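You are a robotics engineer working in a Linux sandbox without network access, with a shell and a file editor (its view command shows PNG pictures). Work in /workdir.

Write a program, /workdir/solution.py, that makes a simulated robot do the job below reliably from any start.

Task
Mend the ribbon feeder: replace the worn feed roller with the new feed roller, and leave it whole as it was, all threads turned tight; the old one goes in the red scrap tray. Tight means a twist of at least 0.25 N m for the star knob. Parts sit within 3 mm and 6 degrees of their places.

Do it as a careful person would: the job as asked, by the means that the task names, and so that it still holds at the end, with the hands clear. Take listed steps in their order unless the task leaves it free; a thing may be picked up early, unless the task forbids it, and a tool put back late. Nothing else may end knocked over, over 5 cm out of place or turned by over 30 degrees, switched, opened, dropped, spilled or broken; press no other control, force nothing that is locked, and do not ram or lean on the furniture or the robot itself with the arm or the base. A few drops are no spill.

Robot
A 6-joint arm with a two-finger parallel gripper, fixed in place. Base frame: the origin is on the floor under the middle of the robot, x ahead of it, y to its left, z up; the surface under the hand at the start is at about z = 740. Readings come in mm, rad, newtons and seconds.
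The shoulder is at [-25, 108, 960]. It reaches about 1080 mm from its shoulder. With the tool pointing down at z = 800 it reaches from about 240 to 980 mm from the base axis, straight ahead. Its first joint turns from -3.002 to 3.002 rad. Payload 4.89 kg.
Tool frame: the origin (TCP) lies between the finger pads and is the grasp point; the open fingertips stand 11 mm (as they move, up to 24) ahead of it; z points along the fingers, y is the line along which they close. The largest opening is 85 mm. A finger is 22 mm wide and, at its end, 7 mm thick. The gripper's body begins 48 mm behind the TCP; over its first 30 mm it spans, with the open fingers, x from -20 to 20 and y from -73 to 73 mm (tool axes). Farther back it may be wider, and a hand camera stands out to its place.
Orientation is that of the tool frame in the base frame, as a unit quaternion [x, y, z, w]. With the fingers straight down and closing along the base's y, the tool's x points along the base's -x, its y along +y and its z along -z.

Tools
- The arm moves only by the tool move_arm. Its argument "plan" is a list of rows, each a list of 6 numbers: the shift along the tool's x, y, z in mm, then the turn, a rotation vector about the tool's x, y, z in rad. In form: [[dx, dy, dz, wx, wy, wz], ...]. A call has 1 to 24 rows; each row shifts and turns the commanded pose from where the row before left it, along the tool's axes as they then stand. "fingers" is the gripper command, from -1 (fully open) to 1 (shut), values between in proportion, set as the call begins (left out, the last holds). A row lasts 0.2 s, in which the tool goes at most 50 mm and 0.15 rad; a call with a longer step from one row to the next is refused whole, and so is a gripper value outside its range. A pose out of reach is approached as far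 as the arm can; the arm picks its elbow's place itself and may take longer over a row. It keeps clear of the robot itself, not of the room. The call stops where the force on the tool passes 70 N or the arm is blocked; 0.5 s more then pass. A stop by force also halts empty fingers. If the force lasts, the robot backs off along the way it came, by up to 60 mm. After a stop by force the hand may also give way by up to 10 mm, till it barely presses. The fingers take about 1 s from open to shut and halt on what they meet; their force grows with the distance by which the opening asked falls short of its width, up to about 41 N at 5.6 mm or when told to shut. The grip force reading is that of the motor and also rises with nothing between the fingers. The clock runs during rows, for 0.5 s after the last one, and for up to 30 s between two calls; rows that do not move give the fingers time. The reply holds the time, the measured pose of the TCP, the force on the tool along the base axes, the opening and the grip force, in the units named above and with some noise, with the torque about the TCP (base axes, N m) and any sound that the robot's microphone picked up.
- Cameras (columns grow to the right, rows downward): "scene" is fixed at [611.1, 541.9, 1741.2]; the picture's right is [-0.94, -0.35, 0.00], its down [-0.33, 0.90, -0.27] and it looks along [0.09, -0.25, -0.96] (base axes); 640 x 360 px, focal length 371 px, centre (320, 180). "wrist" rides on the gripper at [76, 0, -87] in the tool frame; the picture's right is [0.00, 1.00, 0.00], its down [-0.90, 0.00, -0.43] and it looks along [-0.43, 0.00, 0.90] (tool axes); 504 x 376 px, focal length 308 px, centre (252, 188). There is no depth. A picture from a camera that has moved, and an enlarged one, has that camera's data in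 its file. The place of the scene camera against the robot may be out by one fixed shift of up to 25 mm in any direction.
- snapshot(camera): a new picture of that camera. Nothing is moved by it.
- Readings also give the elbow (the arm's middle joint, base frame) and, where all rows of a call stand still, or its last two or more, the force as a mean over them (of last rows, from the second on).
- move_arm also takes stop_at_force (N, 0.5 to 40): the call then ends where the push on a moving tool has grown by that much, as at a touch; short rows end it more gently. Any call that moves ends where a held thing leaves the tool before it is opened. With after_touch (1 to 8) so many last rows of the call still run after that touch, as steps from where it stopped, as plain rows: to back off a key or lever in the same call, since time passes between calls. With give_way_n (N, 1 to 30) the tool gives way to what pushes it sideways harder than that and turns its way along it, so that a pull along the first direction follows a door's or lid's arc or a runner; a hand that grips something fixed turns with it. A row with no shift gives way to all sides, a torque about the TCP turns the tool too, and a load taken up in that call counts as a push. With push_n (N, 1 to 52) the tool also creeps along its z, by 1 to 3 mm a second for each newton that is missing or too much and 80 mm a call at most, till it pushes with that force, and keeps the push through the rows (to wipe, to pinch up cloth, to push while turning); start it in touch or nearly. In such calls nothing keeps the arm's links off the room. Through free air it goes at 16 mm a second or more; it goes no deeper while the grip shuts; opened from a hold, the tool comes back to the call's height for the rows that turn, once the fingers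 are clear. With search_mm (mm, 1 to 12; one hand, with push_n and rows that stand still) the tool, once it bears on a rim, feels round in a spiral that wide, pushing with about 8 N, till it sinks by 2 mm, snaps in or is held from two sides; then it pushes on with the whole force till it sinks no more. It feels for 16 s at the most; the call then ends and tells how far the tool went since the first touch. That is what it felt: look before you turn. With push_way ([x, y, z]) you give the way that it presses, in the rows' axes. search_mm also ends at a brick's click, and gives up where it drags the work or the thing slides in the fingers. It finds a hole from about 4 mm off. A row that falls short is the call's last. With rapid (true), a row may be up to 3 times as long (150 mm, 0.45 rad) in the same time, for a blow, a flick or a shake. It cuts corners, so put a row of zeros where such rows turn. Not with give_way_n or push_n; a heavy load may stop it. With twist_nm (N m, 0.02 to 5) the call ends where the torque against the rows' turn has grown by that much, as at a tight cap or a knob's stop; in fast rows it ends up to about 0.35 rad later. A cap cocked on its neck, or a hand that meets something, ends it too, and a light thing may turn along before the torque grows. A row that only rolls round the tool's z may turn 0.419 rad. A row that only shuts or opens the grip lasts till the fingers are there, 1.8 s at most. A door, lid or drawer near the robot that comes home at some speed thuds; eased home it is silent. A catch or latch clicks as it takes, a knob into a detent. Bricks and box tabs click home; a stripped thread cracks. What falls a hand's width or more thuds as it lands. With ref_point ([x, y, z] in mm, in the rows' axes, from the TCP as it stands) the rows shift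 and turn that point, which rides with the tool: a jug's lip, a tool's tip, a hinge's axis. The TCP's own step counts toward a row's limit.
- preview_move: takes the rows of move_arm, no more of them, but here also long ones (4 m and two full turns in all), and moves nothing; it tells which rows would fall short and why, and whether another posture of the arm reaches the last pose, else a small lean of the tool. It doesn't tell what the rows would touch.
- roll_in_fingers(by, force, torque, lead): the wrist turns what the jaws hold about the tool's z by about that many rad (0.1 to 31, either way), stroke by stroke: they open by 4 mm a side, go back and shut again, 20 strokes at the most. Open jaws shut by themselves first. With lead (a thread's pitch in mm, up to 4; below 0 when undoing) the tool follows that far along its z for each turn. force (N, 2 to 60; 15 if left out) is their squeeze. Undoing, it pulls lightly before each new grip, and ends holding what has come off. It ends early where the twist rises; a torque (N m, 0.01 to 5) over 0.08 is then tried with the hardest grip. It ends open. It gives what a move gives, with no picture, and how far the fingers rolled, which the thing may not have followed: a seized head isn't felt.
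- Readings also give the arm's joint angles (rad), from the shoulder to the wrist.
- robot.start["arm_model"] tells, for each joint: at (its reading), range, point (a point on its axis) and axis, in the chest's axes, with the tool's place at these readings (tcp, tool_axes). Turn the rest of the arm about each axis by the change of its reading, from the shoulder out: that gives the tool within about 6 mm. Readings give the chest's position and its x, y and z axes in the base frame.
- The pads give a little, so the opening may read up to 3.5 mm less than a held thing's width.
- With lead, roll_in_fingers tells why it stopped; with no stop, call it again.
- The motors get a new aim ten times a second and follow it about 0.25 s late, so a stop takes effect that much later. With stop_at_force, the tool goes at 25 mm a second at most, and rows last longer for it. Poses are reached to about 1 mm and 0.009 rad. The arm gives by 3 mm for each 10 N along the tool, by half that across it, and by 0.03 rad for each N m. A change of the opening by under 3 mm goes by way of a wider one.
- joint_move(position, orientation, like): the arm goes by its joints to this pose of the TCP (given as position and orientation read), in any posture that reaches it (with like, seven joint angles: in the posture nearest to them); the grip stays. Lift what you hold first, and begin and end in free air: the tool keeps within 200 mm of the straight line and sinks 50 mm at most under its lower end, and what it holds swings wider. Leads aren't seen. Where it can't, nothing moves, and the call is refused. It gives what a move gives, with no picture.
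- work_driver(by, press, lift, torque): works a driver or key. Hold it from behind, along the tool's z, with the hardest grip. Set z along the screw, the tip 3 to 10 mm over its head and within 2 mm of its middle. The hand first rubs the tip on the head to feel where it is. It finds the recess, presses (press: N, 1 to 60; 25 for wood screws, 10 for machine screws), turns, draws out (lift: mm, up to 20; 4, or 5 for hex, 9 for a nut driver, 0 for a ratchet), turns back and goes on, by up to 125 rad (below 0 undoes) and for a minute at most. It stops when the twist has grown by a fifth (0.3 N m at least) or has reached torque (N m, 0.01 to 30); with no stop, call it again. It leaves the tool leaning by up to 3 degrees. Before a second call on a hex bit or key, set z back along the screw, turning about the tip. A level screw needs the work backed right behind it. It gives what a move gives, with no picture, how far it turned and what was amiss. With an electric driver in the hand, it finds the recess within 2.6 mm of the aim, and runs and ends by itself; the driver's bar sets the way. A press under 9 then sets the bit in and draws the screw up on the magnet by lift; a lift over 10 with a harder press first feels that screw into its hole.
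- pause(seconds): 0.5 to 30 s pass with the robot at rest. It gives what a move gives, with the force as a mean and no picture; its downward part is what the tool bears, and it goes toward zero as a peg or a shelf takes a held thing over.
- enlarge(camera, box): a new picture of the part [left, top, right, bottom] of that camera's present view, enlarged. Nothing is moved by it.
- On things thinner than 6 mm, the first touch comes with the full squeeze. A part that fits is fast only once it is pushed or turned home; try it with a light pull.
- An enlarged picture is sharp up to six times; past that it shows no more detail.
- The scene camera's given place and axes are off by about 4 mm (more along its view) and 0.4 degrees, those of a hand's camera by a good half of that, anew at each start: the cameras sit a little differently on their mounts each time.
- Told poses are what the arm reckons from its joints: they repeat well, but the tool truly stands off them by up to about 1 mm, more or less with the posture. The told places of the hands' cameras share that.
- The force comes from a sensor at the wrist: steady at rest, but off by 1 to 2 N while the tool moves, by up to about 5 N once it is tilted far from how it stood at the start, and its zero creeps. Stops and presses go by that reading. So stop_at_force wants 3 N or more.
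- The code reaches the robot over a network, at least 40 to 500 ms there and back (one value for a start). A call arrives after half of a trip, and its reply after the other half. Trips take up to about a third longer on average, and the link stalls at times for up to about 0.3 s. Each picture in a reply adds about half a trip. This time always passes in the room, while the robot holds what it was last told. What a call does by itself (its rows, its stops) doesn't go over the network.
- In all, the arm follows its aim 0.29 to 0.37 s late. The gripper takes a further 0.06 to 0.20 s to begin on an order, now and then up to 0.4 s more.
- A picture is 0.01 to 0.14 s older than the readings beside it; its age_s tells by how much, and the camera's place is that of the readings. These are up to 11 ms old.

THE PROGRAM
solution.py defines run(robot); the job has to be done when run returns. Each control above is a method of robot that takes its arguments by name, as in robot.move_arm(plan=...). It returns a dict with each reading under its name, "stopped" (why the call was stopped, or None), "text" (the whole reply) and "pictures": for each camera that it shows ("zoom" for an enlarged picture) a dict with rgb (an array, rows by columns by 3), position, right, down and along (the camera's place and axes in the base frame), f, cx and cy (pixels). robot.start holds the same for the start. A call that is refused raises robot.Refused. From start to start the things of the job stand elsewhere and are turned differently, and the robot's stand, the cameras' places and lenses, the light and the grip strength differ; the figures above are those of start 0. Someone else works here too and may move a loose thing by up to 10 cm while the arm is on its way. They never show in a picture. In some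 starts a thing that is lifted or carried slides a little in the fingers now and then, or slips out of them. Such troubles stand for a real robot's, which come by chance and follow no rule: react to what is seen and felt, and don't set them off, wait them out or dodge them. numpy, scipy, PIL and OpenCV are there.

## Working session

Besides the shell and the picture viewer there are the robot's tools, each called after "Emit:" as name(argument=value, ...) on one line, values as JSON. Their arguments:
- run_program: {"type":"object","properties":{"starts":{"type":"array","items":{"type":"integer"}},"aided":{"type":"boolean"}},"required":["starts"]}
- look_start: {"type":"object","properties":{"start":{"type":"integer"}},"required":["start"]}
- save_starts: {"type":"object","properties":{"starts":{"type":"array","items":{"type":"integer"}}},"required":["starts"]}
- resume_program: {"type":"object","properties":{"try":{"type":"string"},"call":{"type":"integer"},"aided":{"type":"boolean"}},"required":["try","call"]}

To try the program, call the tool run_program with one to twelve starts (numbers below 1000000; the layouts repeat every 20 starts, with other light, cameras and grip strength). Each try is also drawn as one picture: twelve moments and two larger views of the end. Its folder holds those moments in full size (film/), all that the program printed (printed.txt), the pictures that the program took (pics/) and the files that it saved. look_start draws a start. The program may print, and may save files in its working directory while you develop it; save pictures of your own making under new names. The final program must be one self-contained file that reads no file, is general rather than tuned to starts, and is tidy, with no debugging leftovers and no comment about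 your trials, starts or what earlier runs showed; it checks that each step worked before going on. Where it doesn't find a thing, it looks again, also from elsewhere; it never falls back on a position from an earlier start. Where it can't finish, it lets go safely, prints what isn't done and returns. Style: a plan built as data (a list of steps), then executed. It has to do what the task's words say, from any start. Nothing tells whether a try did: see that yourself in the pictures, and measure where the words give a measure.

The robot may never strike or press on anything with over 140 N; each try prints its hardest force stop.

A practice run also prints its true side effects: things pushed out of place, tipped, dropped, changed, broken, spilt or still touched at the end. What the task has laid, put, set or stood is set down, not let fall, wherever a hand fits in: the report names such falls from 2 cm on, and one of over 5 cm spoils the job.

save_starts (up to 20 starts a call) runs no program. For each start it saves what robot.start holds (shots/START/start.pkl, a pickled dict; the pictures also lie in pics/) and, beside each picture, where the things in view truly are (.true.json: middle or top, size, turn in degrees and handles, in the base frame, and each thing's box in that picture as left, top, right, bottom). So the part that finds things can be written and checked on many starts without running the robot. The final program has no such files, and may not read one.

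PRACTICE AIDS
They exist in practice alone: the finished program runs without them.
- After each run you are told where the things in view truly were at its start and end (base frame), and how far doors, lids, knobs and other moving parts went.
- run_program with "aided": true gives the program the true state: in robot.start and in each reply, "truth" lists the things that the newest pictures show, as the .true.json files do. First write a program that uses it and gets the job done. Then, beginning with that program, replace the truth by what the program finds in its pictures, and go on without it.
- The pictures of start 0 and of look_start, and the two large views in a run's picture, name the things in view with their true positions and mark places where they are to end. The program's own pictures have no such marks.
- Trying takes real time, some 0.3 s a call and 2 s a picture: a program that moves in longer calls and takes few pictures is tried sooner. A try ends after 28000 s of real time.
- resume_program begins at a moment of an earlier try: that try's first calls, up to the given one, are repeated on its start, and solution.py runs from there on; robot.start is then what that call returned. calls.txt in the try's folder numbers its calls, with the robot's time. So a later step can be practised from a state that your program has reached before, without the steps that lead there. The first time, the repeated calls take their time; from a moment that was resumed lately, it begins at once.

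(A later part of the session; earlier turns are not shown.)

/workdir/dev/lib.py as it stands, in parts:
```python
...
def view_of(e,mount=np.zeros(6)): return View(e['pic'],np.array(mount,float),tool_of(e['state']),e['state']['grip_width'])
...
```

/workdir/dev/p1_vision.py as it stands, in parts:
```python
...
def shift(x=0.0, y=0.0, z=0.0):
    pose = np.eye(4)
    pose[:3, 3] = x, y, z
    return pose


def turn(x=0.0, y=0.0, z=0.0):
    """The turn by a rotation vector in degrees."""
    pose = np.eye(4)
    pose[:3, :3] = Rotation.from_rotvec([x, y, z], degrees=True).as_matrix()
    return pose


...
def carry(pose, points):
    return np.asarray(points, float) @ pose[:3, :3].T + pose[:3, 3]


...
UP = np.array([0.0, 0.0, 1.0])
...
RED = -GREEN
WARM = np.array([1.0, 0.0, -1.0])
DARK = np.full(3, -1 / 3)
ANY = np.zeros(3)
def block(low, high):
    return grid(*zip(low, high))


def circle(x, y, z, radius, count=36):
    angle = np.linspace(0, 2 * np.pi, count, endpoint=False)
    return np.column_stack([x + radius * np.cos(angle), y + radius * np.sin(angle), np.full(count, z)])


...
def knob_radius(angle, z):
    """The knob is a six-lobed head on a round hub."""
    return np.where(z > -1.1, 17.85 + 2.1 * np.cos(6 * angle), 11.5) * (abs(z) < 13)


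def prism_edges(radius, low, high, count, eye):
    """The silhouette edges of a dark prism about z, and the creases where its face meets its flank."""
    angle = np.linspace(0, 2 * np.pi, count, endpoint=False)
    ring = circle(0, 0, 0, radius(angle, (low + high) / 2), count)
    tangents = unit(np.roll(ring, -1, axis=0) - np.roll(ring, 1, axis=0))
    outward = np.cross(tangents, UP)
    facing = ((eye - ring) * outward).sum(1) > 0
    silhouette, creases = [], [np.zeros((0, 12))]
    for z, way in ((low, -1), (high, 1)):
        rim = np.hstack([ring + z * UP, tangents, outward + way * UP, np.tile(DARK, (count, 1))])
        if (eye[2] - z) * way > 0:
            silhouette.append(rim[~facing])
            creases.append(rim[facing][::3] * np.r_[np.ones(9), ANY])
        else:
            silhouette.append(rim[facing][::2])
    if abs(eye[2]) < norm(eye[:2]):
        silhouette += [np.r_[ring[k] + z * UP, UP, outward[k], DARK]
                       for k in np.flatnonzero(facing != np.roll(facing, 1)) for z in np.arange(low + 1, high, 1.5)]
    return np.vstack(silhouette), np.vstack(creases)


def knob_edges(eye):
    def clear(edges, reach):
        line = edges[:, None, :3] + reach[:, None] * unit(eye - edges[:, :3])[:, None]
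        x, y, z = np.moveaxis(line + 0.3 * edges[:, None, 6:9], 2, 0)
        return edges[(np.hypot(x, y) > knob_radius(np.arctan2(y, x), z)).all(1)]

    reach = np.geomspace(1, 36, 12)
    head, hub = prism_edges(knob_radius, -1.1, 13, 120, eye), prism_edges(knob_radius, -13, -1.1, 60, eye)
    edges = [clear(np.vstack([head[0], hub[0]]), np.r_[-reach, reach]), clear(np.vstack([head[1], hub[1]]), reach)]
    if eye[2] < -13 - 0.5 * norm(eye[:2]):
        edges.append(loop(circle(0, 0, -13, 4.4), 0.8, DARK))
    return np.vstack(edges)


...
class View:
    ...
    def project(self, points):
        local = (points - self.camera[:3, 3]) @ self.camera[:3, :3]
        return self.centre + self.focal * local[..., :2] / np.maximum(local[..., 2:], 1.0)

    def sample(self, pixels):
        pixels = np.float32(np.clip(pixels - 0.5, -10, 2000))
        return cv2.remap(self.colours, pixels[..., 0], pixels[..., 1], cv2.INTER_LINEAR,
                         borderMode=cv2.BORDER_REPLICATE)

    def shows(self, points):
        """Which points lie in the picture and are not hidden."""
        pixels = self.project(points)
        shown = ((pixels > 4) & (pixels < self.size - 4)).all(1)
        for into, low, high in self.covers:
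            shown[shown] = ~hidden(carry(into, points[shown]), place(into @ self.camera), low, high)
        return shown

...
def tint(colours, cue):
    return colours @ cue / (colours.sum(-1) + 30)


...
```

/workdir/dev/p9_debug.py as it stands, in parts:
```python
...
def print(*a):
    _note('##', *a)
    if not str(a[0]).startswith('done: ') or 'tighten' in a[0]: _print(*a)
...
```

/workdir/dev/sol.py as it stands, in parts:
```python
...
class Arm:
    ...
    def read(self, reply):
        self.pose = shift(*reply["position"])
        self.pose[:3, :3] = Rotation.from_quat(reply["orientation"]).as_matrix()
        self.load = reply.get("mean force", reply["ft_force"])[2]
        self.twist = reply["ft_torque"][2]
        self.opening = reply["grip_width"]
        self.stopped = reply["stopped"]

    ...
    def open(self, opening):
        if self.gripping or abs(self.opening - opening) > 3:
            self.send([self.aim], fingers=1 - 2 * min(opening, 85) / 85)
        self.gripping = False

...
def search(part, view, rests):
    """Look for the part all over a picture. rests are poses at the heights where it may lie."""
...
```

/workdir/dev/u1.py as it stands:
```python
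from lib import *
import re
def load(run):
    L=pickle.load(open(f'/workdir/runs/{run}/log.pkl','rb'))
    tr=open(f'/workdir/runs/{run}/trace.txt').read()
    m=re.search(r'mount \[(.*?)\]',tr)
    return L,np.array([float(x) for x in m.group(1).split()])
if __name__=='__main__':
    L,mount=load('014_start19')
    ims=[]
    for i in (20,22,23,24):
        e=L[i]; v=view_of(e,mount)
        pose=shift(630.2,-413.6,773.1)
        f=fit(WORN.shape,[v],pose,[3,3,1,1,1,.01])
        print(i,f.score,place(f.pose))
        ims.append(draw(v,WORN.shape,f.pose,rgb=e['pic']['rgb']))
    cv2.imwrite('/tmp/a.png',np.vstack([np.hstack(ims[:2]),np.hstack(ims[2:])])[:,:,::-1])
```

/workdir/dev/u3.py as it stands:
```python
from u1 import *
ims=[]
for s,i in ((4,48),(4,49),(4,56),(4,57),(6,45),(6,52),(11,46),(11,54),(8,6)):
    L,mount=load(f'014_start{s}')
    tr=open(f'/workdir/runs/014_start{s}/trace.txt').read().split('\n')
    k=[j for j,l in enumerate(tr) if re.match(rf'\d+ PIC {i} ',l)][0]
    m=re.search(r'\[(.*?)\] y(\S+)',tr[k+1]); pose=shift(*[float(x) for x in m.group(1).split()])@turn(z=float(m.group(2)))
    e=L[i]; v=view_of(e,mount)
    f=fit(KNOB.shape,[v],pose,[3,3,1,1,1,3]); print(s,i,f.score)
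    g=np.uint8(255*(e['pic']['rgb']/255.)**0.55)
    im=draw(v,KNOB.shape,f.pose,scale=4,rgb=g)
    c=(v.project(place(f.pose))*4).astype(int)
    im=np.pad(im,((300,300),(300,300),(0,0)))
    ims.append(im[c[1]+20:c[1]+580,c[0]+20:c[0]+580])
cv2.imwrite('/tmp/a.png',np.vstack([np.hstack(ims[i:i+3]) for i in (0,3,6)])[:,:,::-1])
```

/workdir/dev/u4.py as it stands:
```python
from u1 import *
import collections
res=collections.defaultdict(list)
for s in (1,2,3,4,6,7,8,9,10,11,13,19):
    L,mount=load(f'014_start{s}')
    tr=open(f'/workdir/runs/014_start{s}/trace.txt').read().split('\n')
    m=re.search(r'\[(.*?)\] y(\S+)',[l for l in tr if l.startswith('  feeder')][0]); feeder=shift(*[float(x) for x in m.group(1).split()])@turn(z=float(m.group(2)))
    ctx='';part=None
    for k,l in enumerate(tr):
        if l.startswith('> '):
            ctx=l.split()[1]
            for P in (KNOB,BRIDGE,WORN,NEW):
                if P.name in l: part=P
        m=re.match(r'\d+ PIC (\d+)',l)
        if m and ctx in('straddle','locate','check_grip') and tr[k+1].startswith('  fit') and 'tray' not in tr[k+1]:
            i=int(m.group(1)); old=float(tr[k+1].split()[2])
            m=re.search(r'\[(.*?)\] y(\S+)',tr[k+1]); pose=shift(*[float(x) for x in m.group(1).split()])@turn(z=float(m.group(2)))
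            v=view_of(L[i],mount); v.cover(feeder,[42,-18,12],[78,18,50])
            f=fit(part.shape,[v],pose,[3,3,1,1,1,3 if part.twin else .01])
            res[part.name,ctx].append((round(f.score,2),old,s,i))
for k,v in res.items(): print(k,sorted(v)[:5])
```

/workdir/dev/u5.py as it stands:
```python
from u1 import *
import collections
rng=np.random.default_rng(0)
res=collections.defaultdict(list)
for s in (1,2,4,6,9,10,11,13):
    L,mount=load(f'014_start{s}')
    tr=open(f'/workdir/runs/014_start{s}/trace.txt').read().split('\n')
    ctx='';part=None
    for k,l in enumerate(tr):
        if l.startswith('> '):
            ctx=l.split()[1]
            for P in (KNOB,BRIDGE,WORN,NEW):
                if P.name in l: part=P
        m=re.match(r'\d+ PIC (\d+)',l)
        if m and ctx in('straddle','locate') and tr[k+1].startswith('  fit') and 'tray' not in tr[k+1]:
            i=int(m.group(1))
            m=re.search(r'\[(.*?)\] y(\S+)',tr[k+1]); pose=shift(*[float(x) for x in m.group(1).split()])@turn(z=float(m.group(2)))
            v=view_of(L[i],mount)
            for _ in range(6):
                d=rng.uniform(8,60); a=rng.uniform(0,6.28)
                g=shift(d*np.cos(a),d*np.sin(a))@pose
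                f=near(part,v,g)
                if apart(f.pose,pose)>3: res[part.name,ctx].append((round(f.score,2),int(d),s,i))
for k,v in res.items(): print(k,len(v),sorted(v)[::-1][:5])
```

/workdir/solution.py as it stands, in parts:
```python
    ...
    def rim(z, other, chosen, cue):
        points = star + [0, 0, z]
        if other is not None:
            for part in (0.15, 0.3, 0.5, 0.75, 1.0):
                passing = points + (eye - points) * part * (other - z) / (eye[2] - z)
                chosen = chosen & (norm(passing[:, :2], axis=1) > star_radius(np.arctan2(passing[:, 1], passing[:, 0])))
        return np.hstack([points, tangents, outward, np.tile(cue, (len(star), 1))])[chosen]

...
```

View /tmp/a.png

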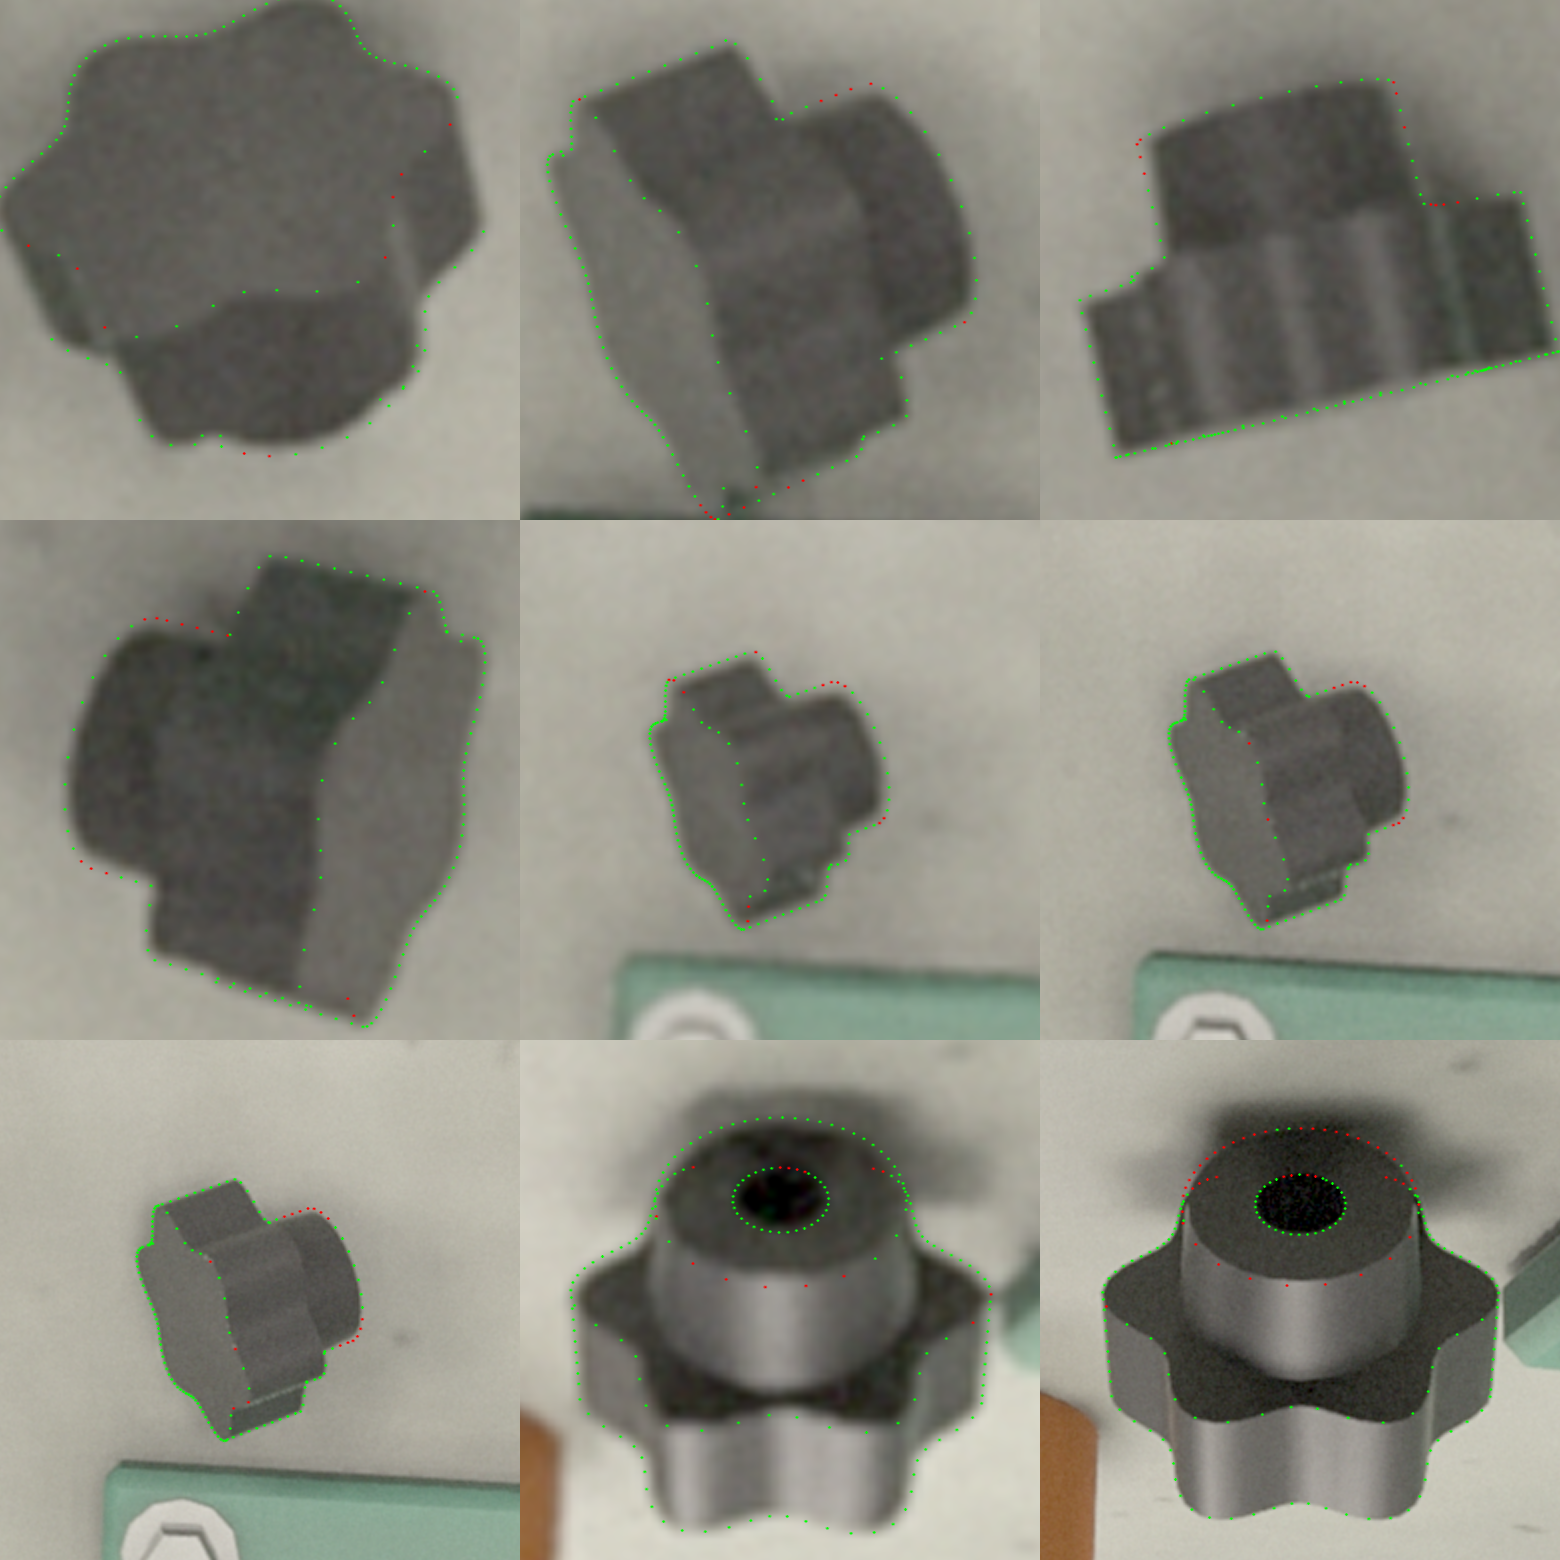

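```bash
cd /workdir; sed -i 's/np.cos(6 \* angle), 11.5)/np.cos(6 * angle), 11.1)/' dev/p1_vision.py; cat dev/p1_vision.py dev/p2_arm.py dev/p3_job.py > dev/sol.py; sed -i 's/for s,i in (.*):/for s,i in ((10,9),(1,9),(3,9),(6,45),(11,46),(11,49),(13,48),(3,51),(6,52)):/' dev/u3.py; python3 dev/u3.py
```

```text
10 9 0.6052631578947368
1 9 0.6173913043478261
3 9 0.6608695652173913
6 45 0.6782608695652174
11 46 0.6869565217391305
11 49 0.6625
13 48 0.6962025316455697
3 51 0.7125
6 52 0.7647058823529411
```

View /tmp/a.png

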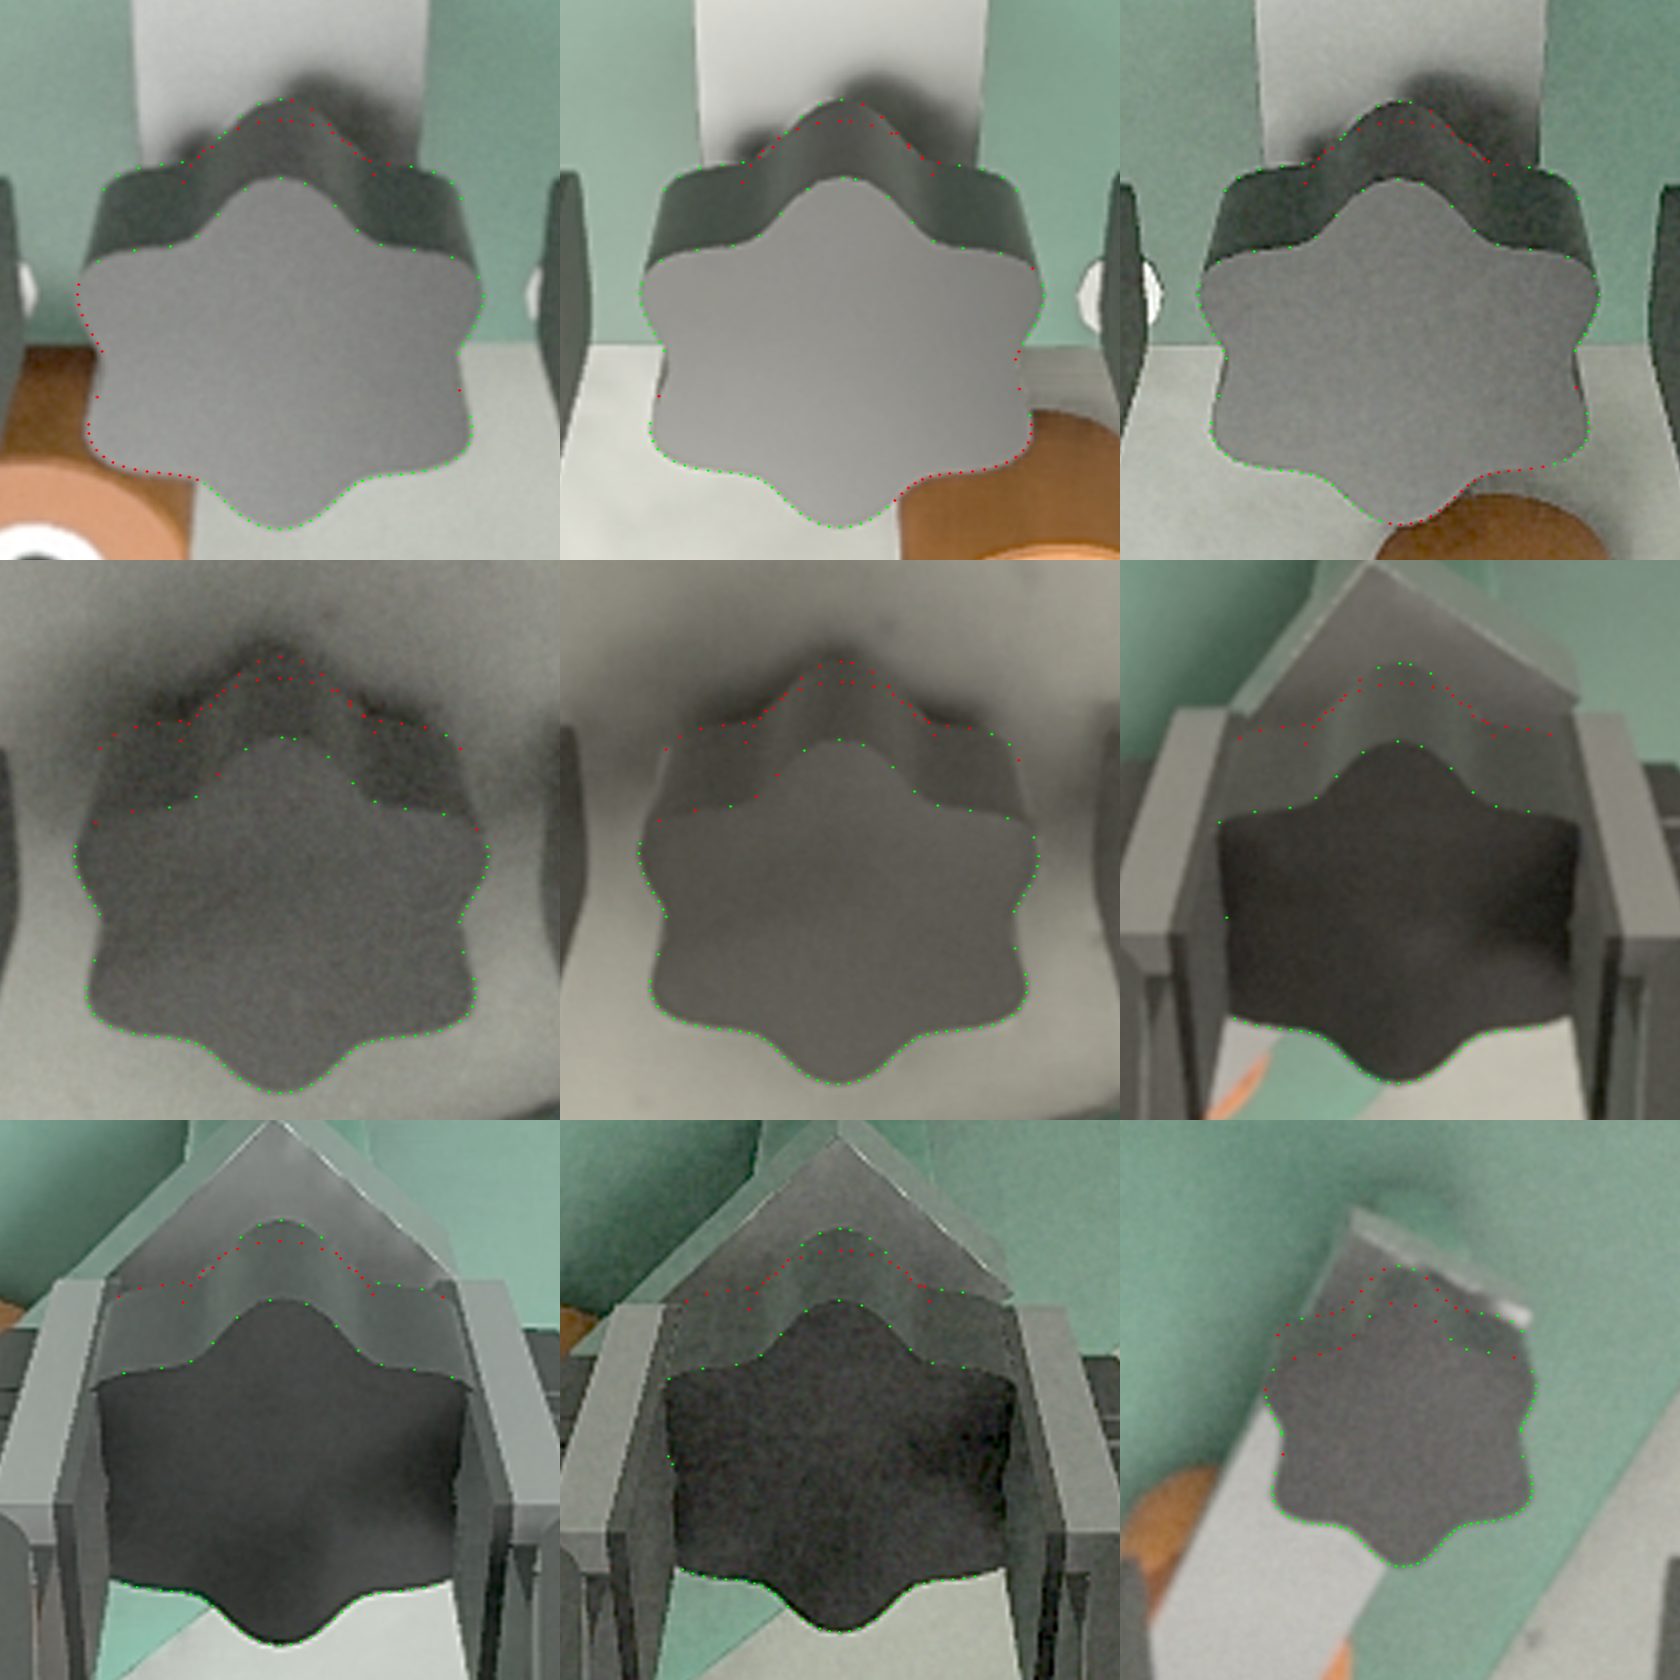

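```bash
cd /workdir; sed -i 's/reach = np.geomspace(1, 36, 12)/reach = np.arange(1.0, 32.0)/' dev/p1_vision.py; cat dev/p1_vision.py dev/p2_arm.py dev/p3_job.py > dev/sol.py; sed -i 's/f=near(part,v,g)/f=fit(part.shape,[v],best_guess(part.shape,v,[g@turn(z=y) for y in range(0,60,10)],grid([-2,0,2],[-2,0,2],[0])) if part is KNOB else g,[3,3,2,1.5,1.5,4])/' dev/u5.py;  python3 dev/u4.py | grep -E "knob"; python3 dev/u5.py | grep -E "knob|bridge"
sed -i 's/outward + way \* UP, np.tile(DARK, (count, 1))/outward + way * UP, np.tile(ANY, (count, 1))/' dev/sol.py; python3 dev/u4.py | grep -E "knob"; python3 dev/u5.py | grep -E "knob"
```

```text
('the star knob', 'locate') [(0.76, 0.67, 6, 52), (0.76, 0.7, 6, 53), (0.77, 0.69, 4, 56), (0.79, 0.74, 8, 6), (0.8, 0.75, 4, 55)]
('the star knob', 'straddle') [(0.64, 0.72, 10, 9), (0.66, 0.73, 1, 9), (0.7, 0.74, 3, 9), (0.72, 0.65, 6, 45), (0.72, 0.65, 11, 46)]
('the star knob', 'check_grip') [(0.73, 0.72, 11, 49), (0.75, 0.78, 13, 48), (0.76, 0.77, 4, 51), (0.78, 0.76, 8, 49), (0.78, 0.81, 10, 48)]
('the star knob', 'locate') 333 [(0.42, 56, 1, 56), (0.32, 56, 13, 56), (0.31, 8, 9, 12), (0.3, 16, 9, 54), (0.29, 14, 10, 49)]
('the star knob', 'straddle') 381 [(0.29, 42, 10, 54), (0.29, 10, 6, 54), (0.27, 8, 10, 50), (0.26, 36, 10, 54), (0.26, 32, 13, 51)]
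('the bridge', 'locate') 204 [(0.61, 47, 4, 36), (0.59, 36, 10, 13), (0.56, 12, 9, 13), (0.55, 8, 11, 19), (0.54, 12, 1, 13)]
('the bridge', 'straddle') 192 [(0.66, 42, 2, 15), (0.58, 45, 10, 37), (0.57, 43, 4, 40), (0.5, 41, 2, 37), (0.49, 17, 10, 16)]
('the star knob', 'locate') [(0.76, 0.7, 6, 53), (0.78, 0.67, 6, 52), (0.79, 0.69, 4, 56), (0.81, 0.75, 4, 55), (0.82, 0.74, 8, 6)]
('the star knob', 'straddle') [(0.79, 0.65, 6, 45), (0.8, 0.7, 4, 48), (0.82, 0.85, 6, 55), (0.83, 0.7, 4, 57), (0.83, 0.85, 10, 51)]
('the star knob', 'check_grip') [(0.77, 0.72, 11, 49), (0.79, 0.81, 6, 48), (0.81, 0.77, 4, 51), (0.81, 0.78, 13, 48), (0.81, 0.8, 3, 51)]
('the star knob', 'locate') 332 [(0.46, 56, 1, 56), (0.39, 37, 9, 58), (0.38, 32, 2, 6), (0.37, 39, 10, 53), (0.37, 17, 1, 53)]
('the star knob', 'straddle') 383 [(0.4, 36, 13, 54), (0.35, 30, 13, 54), (0.32, 40, 13, 54), (0.32, 15, 4, 9), (0.3, 36, 10, 54)]
```

```bash
cd /workdir; python3 - <<'E'
p='dev/p1_vision.py'; s=open(p).read()
s=s.replace("outward + way * UP, np.tile(DARK, (count, 1))","outward + way * UP, np.tile(ANY, (count, 1))").replace("creases.append(rim[facing][::3] * np.r_[np.ones(9), ANY])","creases.append(rim[facing][::3])").replace("UP, outward[k], DARK]","UP, outward[k], ANY]").replace("edges of a dark prism","edges of a prism")
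open(p,'w').write(s)
E
cat dev/p1_vision.py dev/p2_arm.py dev/p3_job.py > dev/sol.py
cat > dev/u9.py <<'E'
from u1 import *
L,mount=load('015_start21')
tr=open(f'/workdir/runs/015_start21/trace.txt').read().split('\n')
m=re.search(r'\[(.*?)\] y(\S+)',[l for l in tr if l.startswith('  feeder')][0]); feeder=shift(*[float(x) for x in m.group(1).split()])@turn(z=float(m.group(2)))
B=[((-72,-12,12),(-48,12,54)),((-64,-4,54),(-56,4,76)),((12.6,-4,12),(20.6,4,67)),((42,-18,12),(78,18,50)),((56,-4,50),(64,4,67)),((100,-50,12),(160,18,60)),((26,-56,12),(52,-48,48))]
ims=[]
for i in (38,41,20,2,3,4):
    v=view_of(L[i],mount); im=cv2.resize(L[i]['pic']['rgb'],None,fx=2,fy=2,interpolation=cv2.INTER_CUBIC)
    for lo,hi in B:
        c=block(lo,hi); p=(v.project(carry(feeder,c))*2).astype(int)
        for a in range(8):
            for b in (1,2,4):
                if not a&b: cv2.line(im,tuple(map(int,p[a])),tuple(map(int,p[a|b])),(255,0,255),1)
    ims.append(im)
cv2.imwrite('/tmp/a.png',np.vstack([np.hstack(ims[i:i+2]) for i in (0,2,4)])[:,:,::-1])
E
python3 dev/u9.py
```

```text
(no output)
```

View /tmp/a.png

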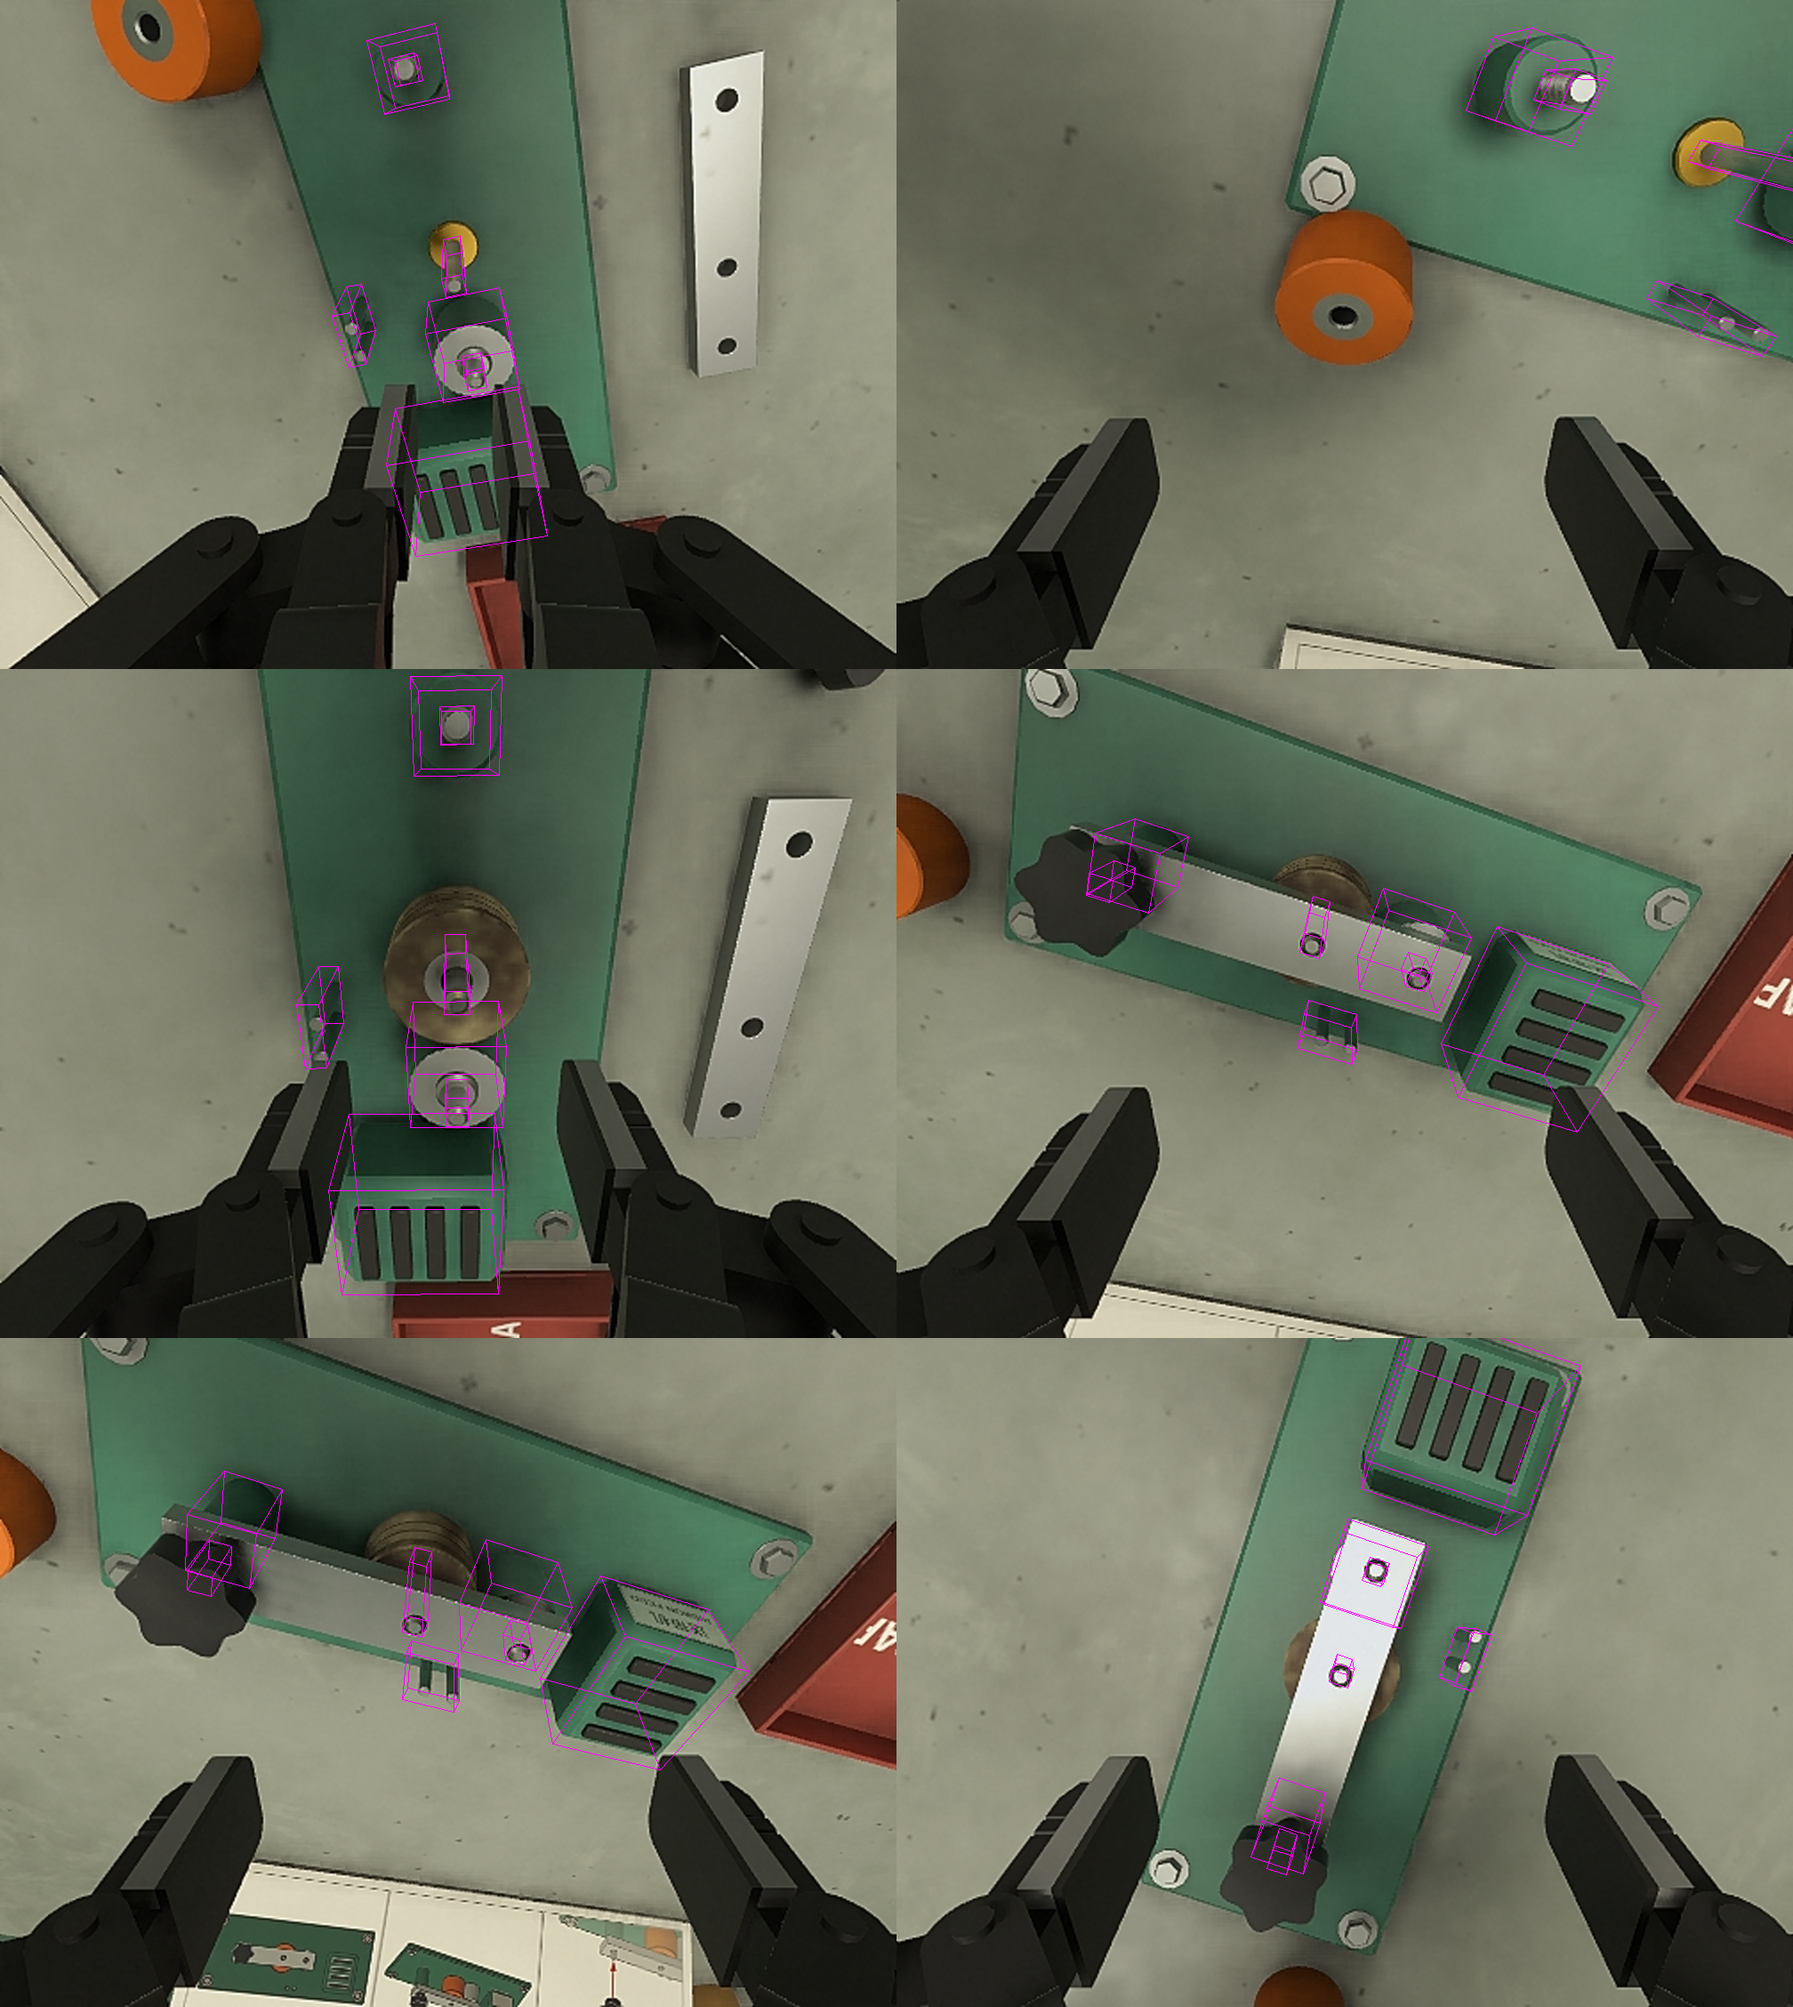

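```bash
cd /workdir; cat > dev/u10.py <<'E'
from u1 import *
import glob,collections
R=collections.defaultdict(list)
for d in sorted(glob.glob('/workdir/runs/01[45]_start*')):
    L,mount=load(d.split('/')[-1])
    for e in L[1:60]:
        v=view_of(e,mount); names={t['name']:t for t in e['truth']}
        for n in ('worn feed roller','new feed roller','star knob'):
            if n in names and names[n].get('tilt',0)<3:
                c=np.array(names[n]['centre'])
                if 'roller' in n and abs(c[2]-773)<2 and names.get('roller bridge',{'centre':[0,0,800]})['centre'][2]>790: continue
                pts=c+np.vstack([circle(0,0,z,(18 if 'roller' in n else 10),12) for z in (-8,0,8)])
                if v.shows(pts).all():
                    col=v.sample(v.project(pts)[None])[0]
                    R[n].append(np.median(tint(col,WARM))); R[n+' grey'].append(np.median(col.mean(1))); R[n+' red'].append(np.median(tint(col,RED)))
        if 'red scrap tray' in names:
            pts=np.array(names['red scrap tray']['centre'])+circle(0,0,0,45,12)
            if v.shows(pts).all(): col=v.sample(v.project(pts)[None])[0]; R['tray'].append(np.median(tint(col,WARM))); R['tray red'].append(np.median(tint(col,RED)))
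    tr=open(d+'/trace.txt').read(); b=np.array([float(x) for x in re.search(r'bare \[(.*?)\]',tr).group(1).split()]); R['bare'].append(tint(b,WARM)); R['bare red'].append(tint(b,RED))
np.set_printoptions(precision=3)
for k,v in sorted(R.items()): print(k,len(v),np.quantile(v,[0,.02,.1,.5,.9,.98,1]))
E
python3 dev/u10.py
```

```text
Traceback (most recent call last):
  File "/workdir/dev/u10.py", line 17, in <module>
    pts=np.array(names['red scrap tray']['centre'])+circle(0,0,0,45,12)
                 ~~~~~~~~~~~~~~~~~~~~~~~^^^^^^^^^^
KeyError: 'centre'
```

```bash
cd /workdir; sed -i "s/names\['red scrap tray'\]\['centre'\]/names['red scrap tray']['top']/" dev/u10.py; python3 dev/u10.py
```

```text
bare 24 [-0.012 -0.007  0.004  0.031  0.054  0.064  0.069]
bare red 24 [-0.027 -0.023 -0.017 -0.006  0.007  0.009  0.01 ]
new feed roller 337 [0.272 0.328 0.368 0.406 0.441 0.456 0.465]
new feed roller grey 337 [ 44.514  53.529  63.36  108.806 139.411 151.129 160.729]
new feed roller red 337 [0.171 0.196 0.226 0.253 0.276 0.287 0.294]
star knob 646 [-0.028 -0.024 -0.009  0.018  0.045  0.057  0.064]
star knob grey 646 [ 10.654  13.831  19.062  47.738  73.232  87.167 105.546]
star knob red 646 [-0.031 -0.021 -0.015 -0.003  0.013  0.017  0.019]
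tray 130 [0.185 0.204 0.221 0.255 0.294 0.313 0.316]
tray red 130 [0.171 0.185 0.192 0.218 0.255 0.269 0.273]
worn feed roller 203 [0.072 0.079 0.096 0.121 0.145 0.157 0.159]
worn feed roller grey 203 [ 36.082  40.324  43.459  61.176 102.566 122.33  136.88 ]
worn feed roller red 203 [0.021 0.026 0.033 0.045 0.063 0.068 0.074]
```

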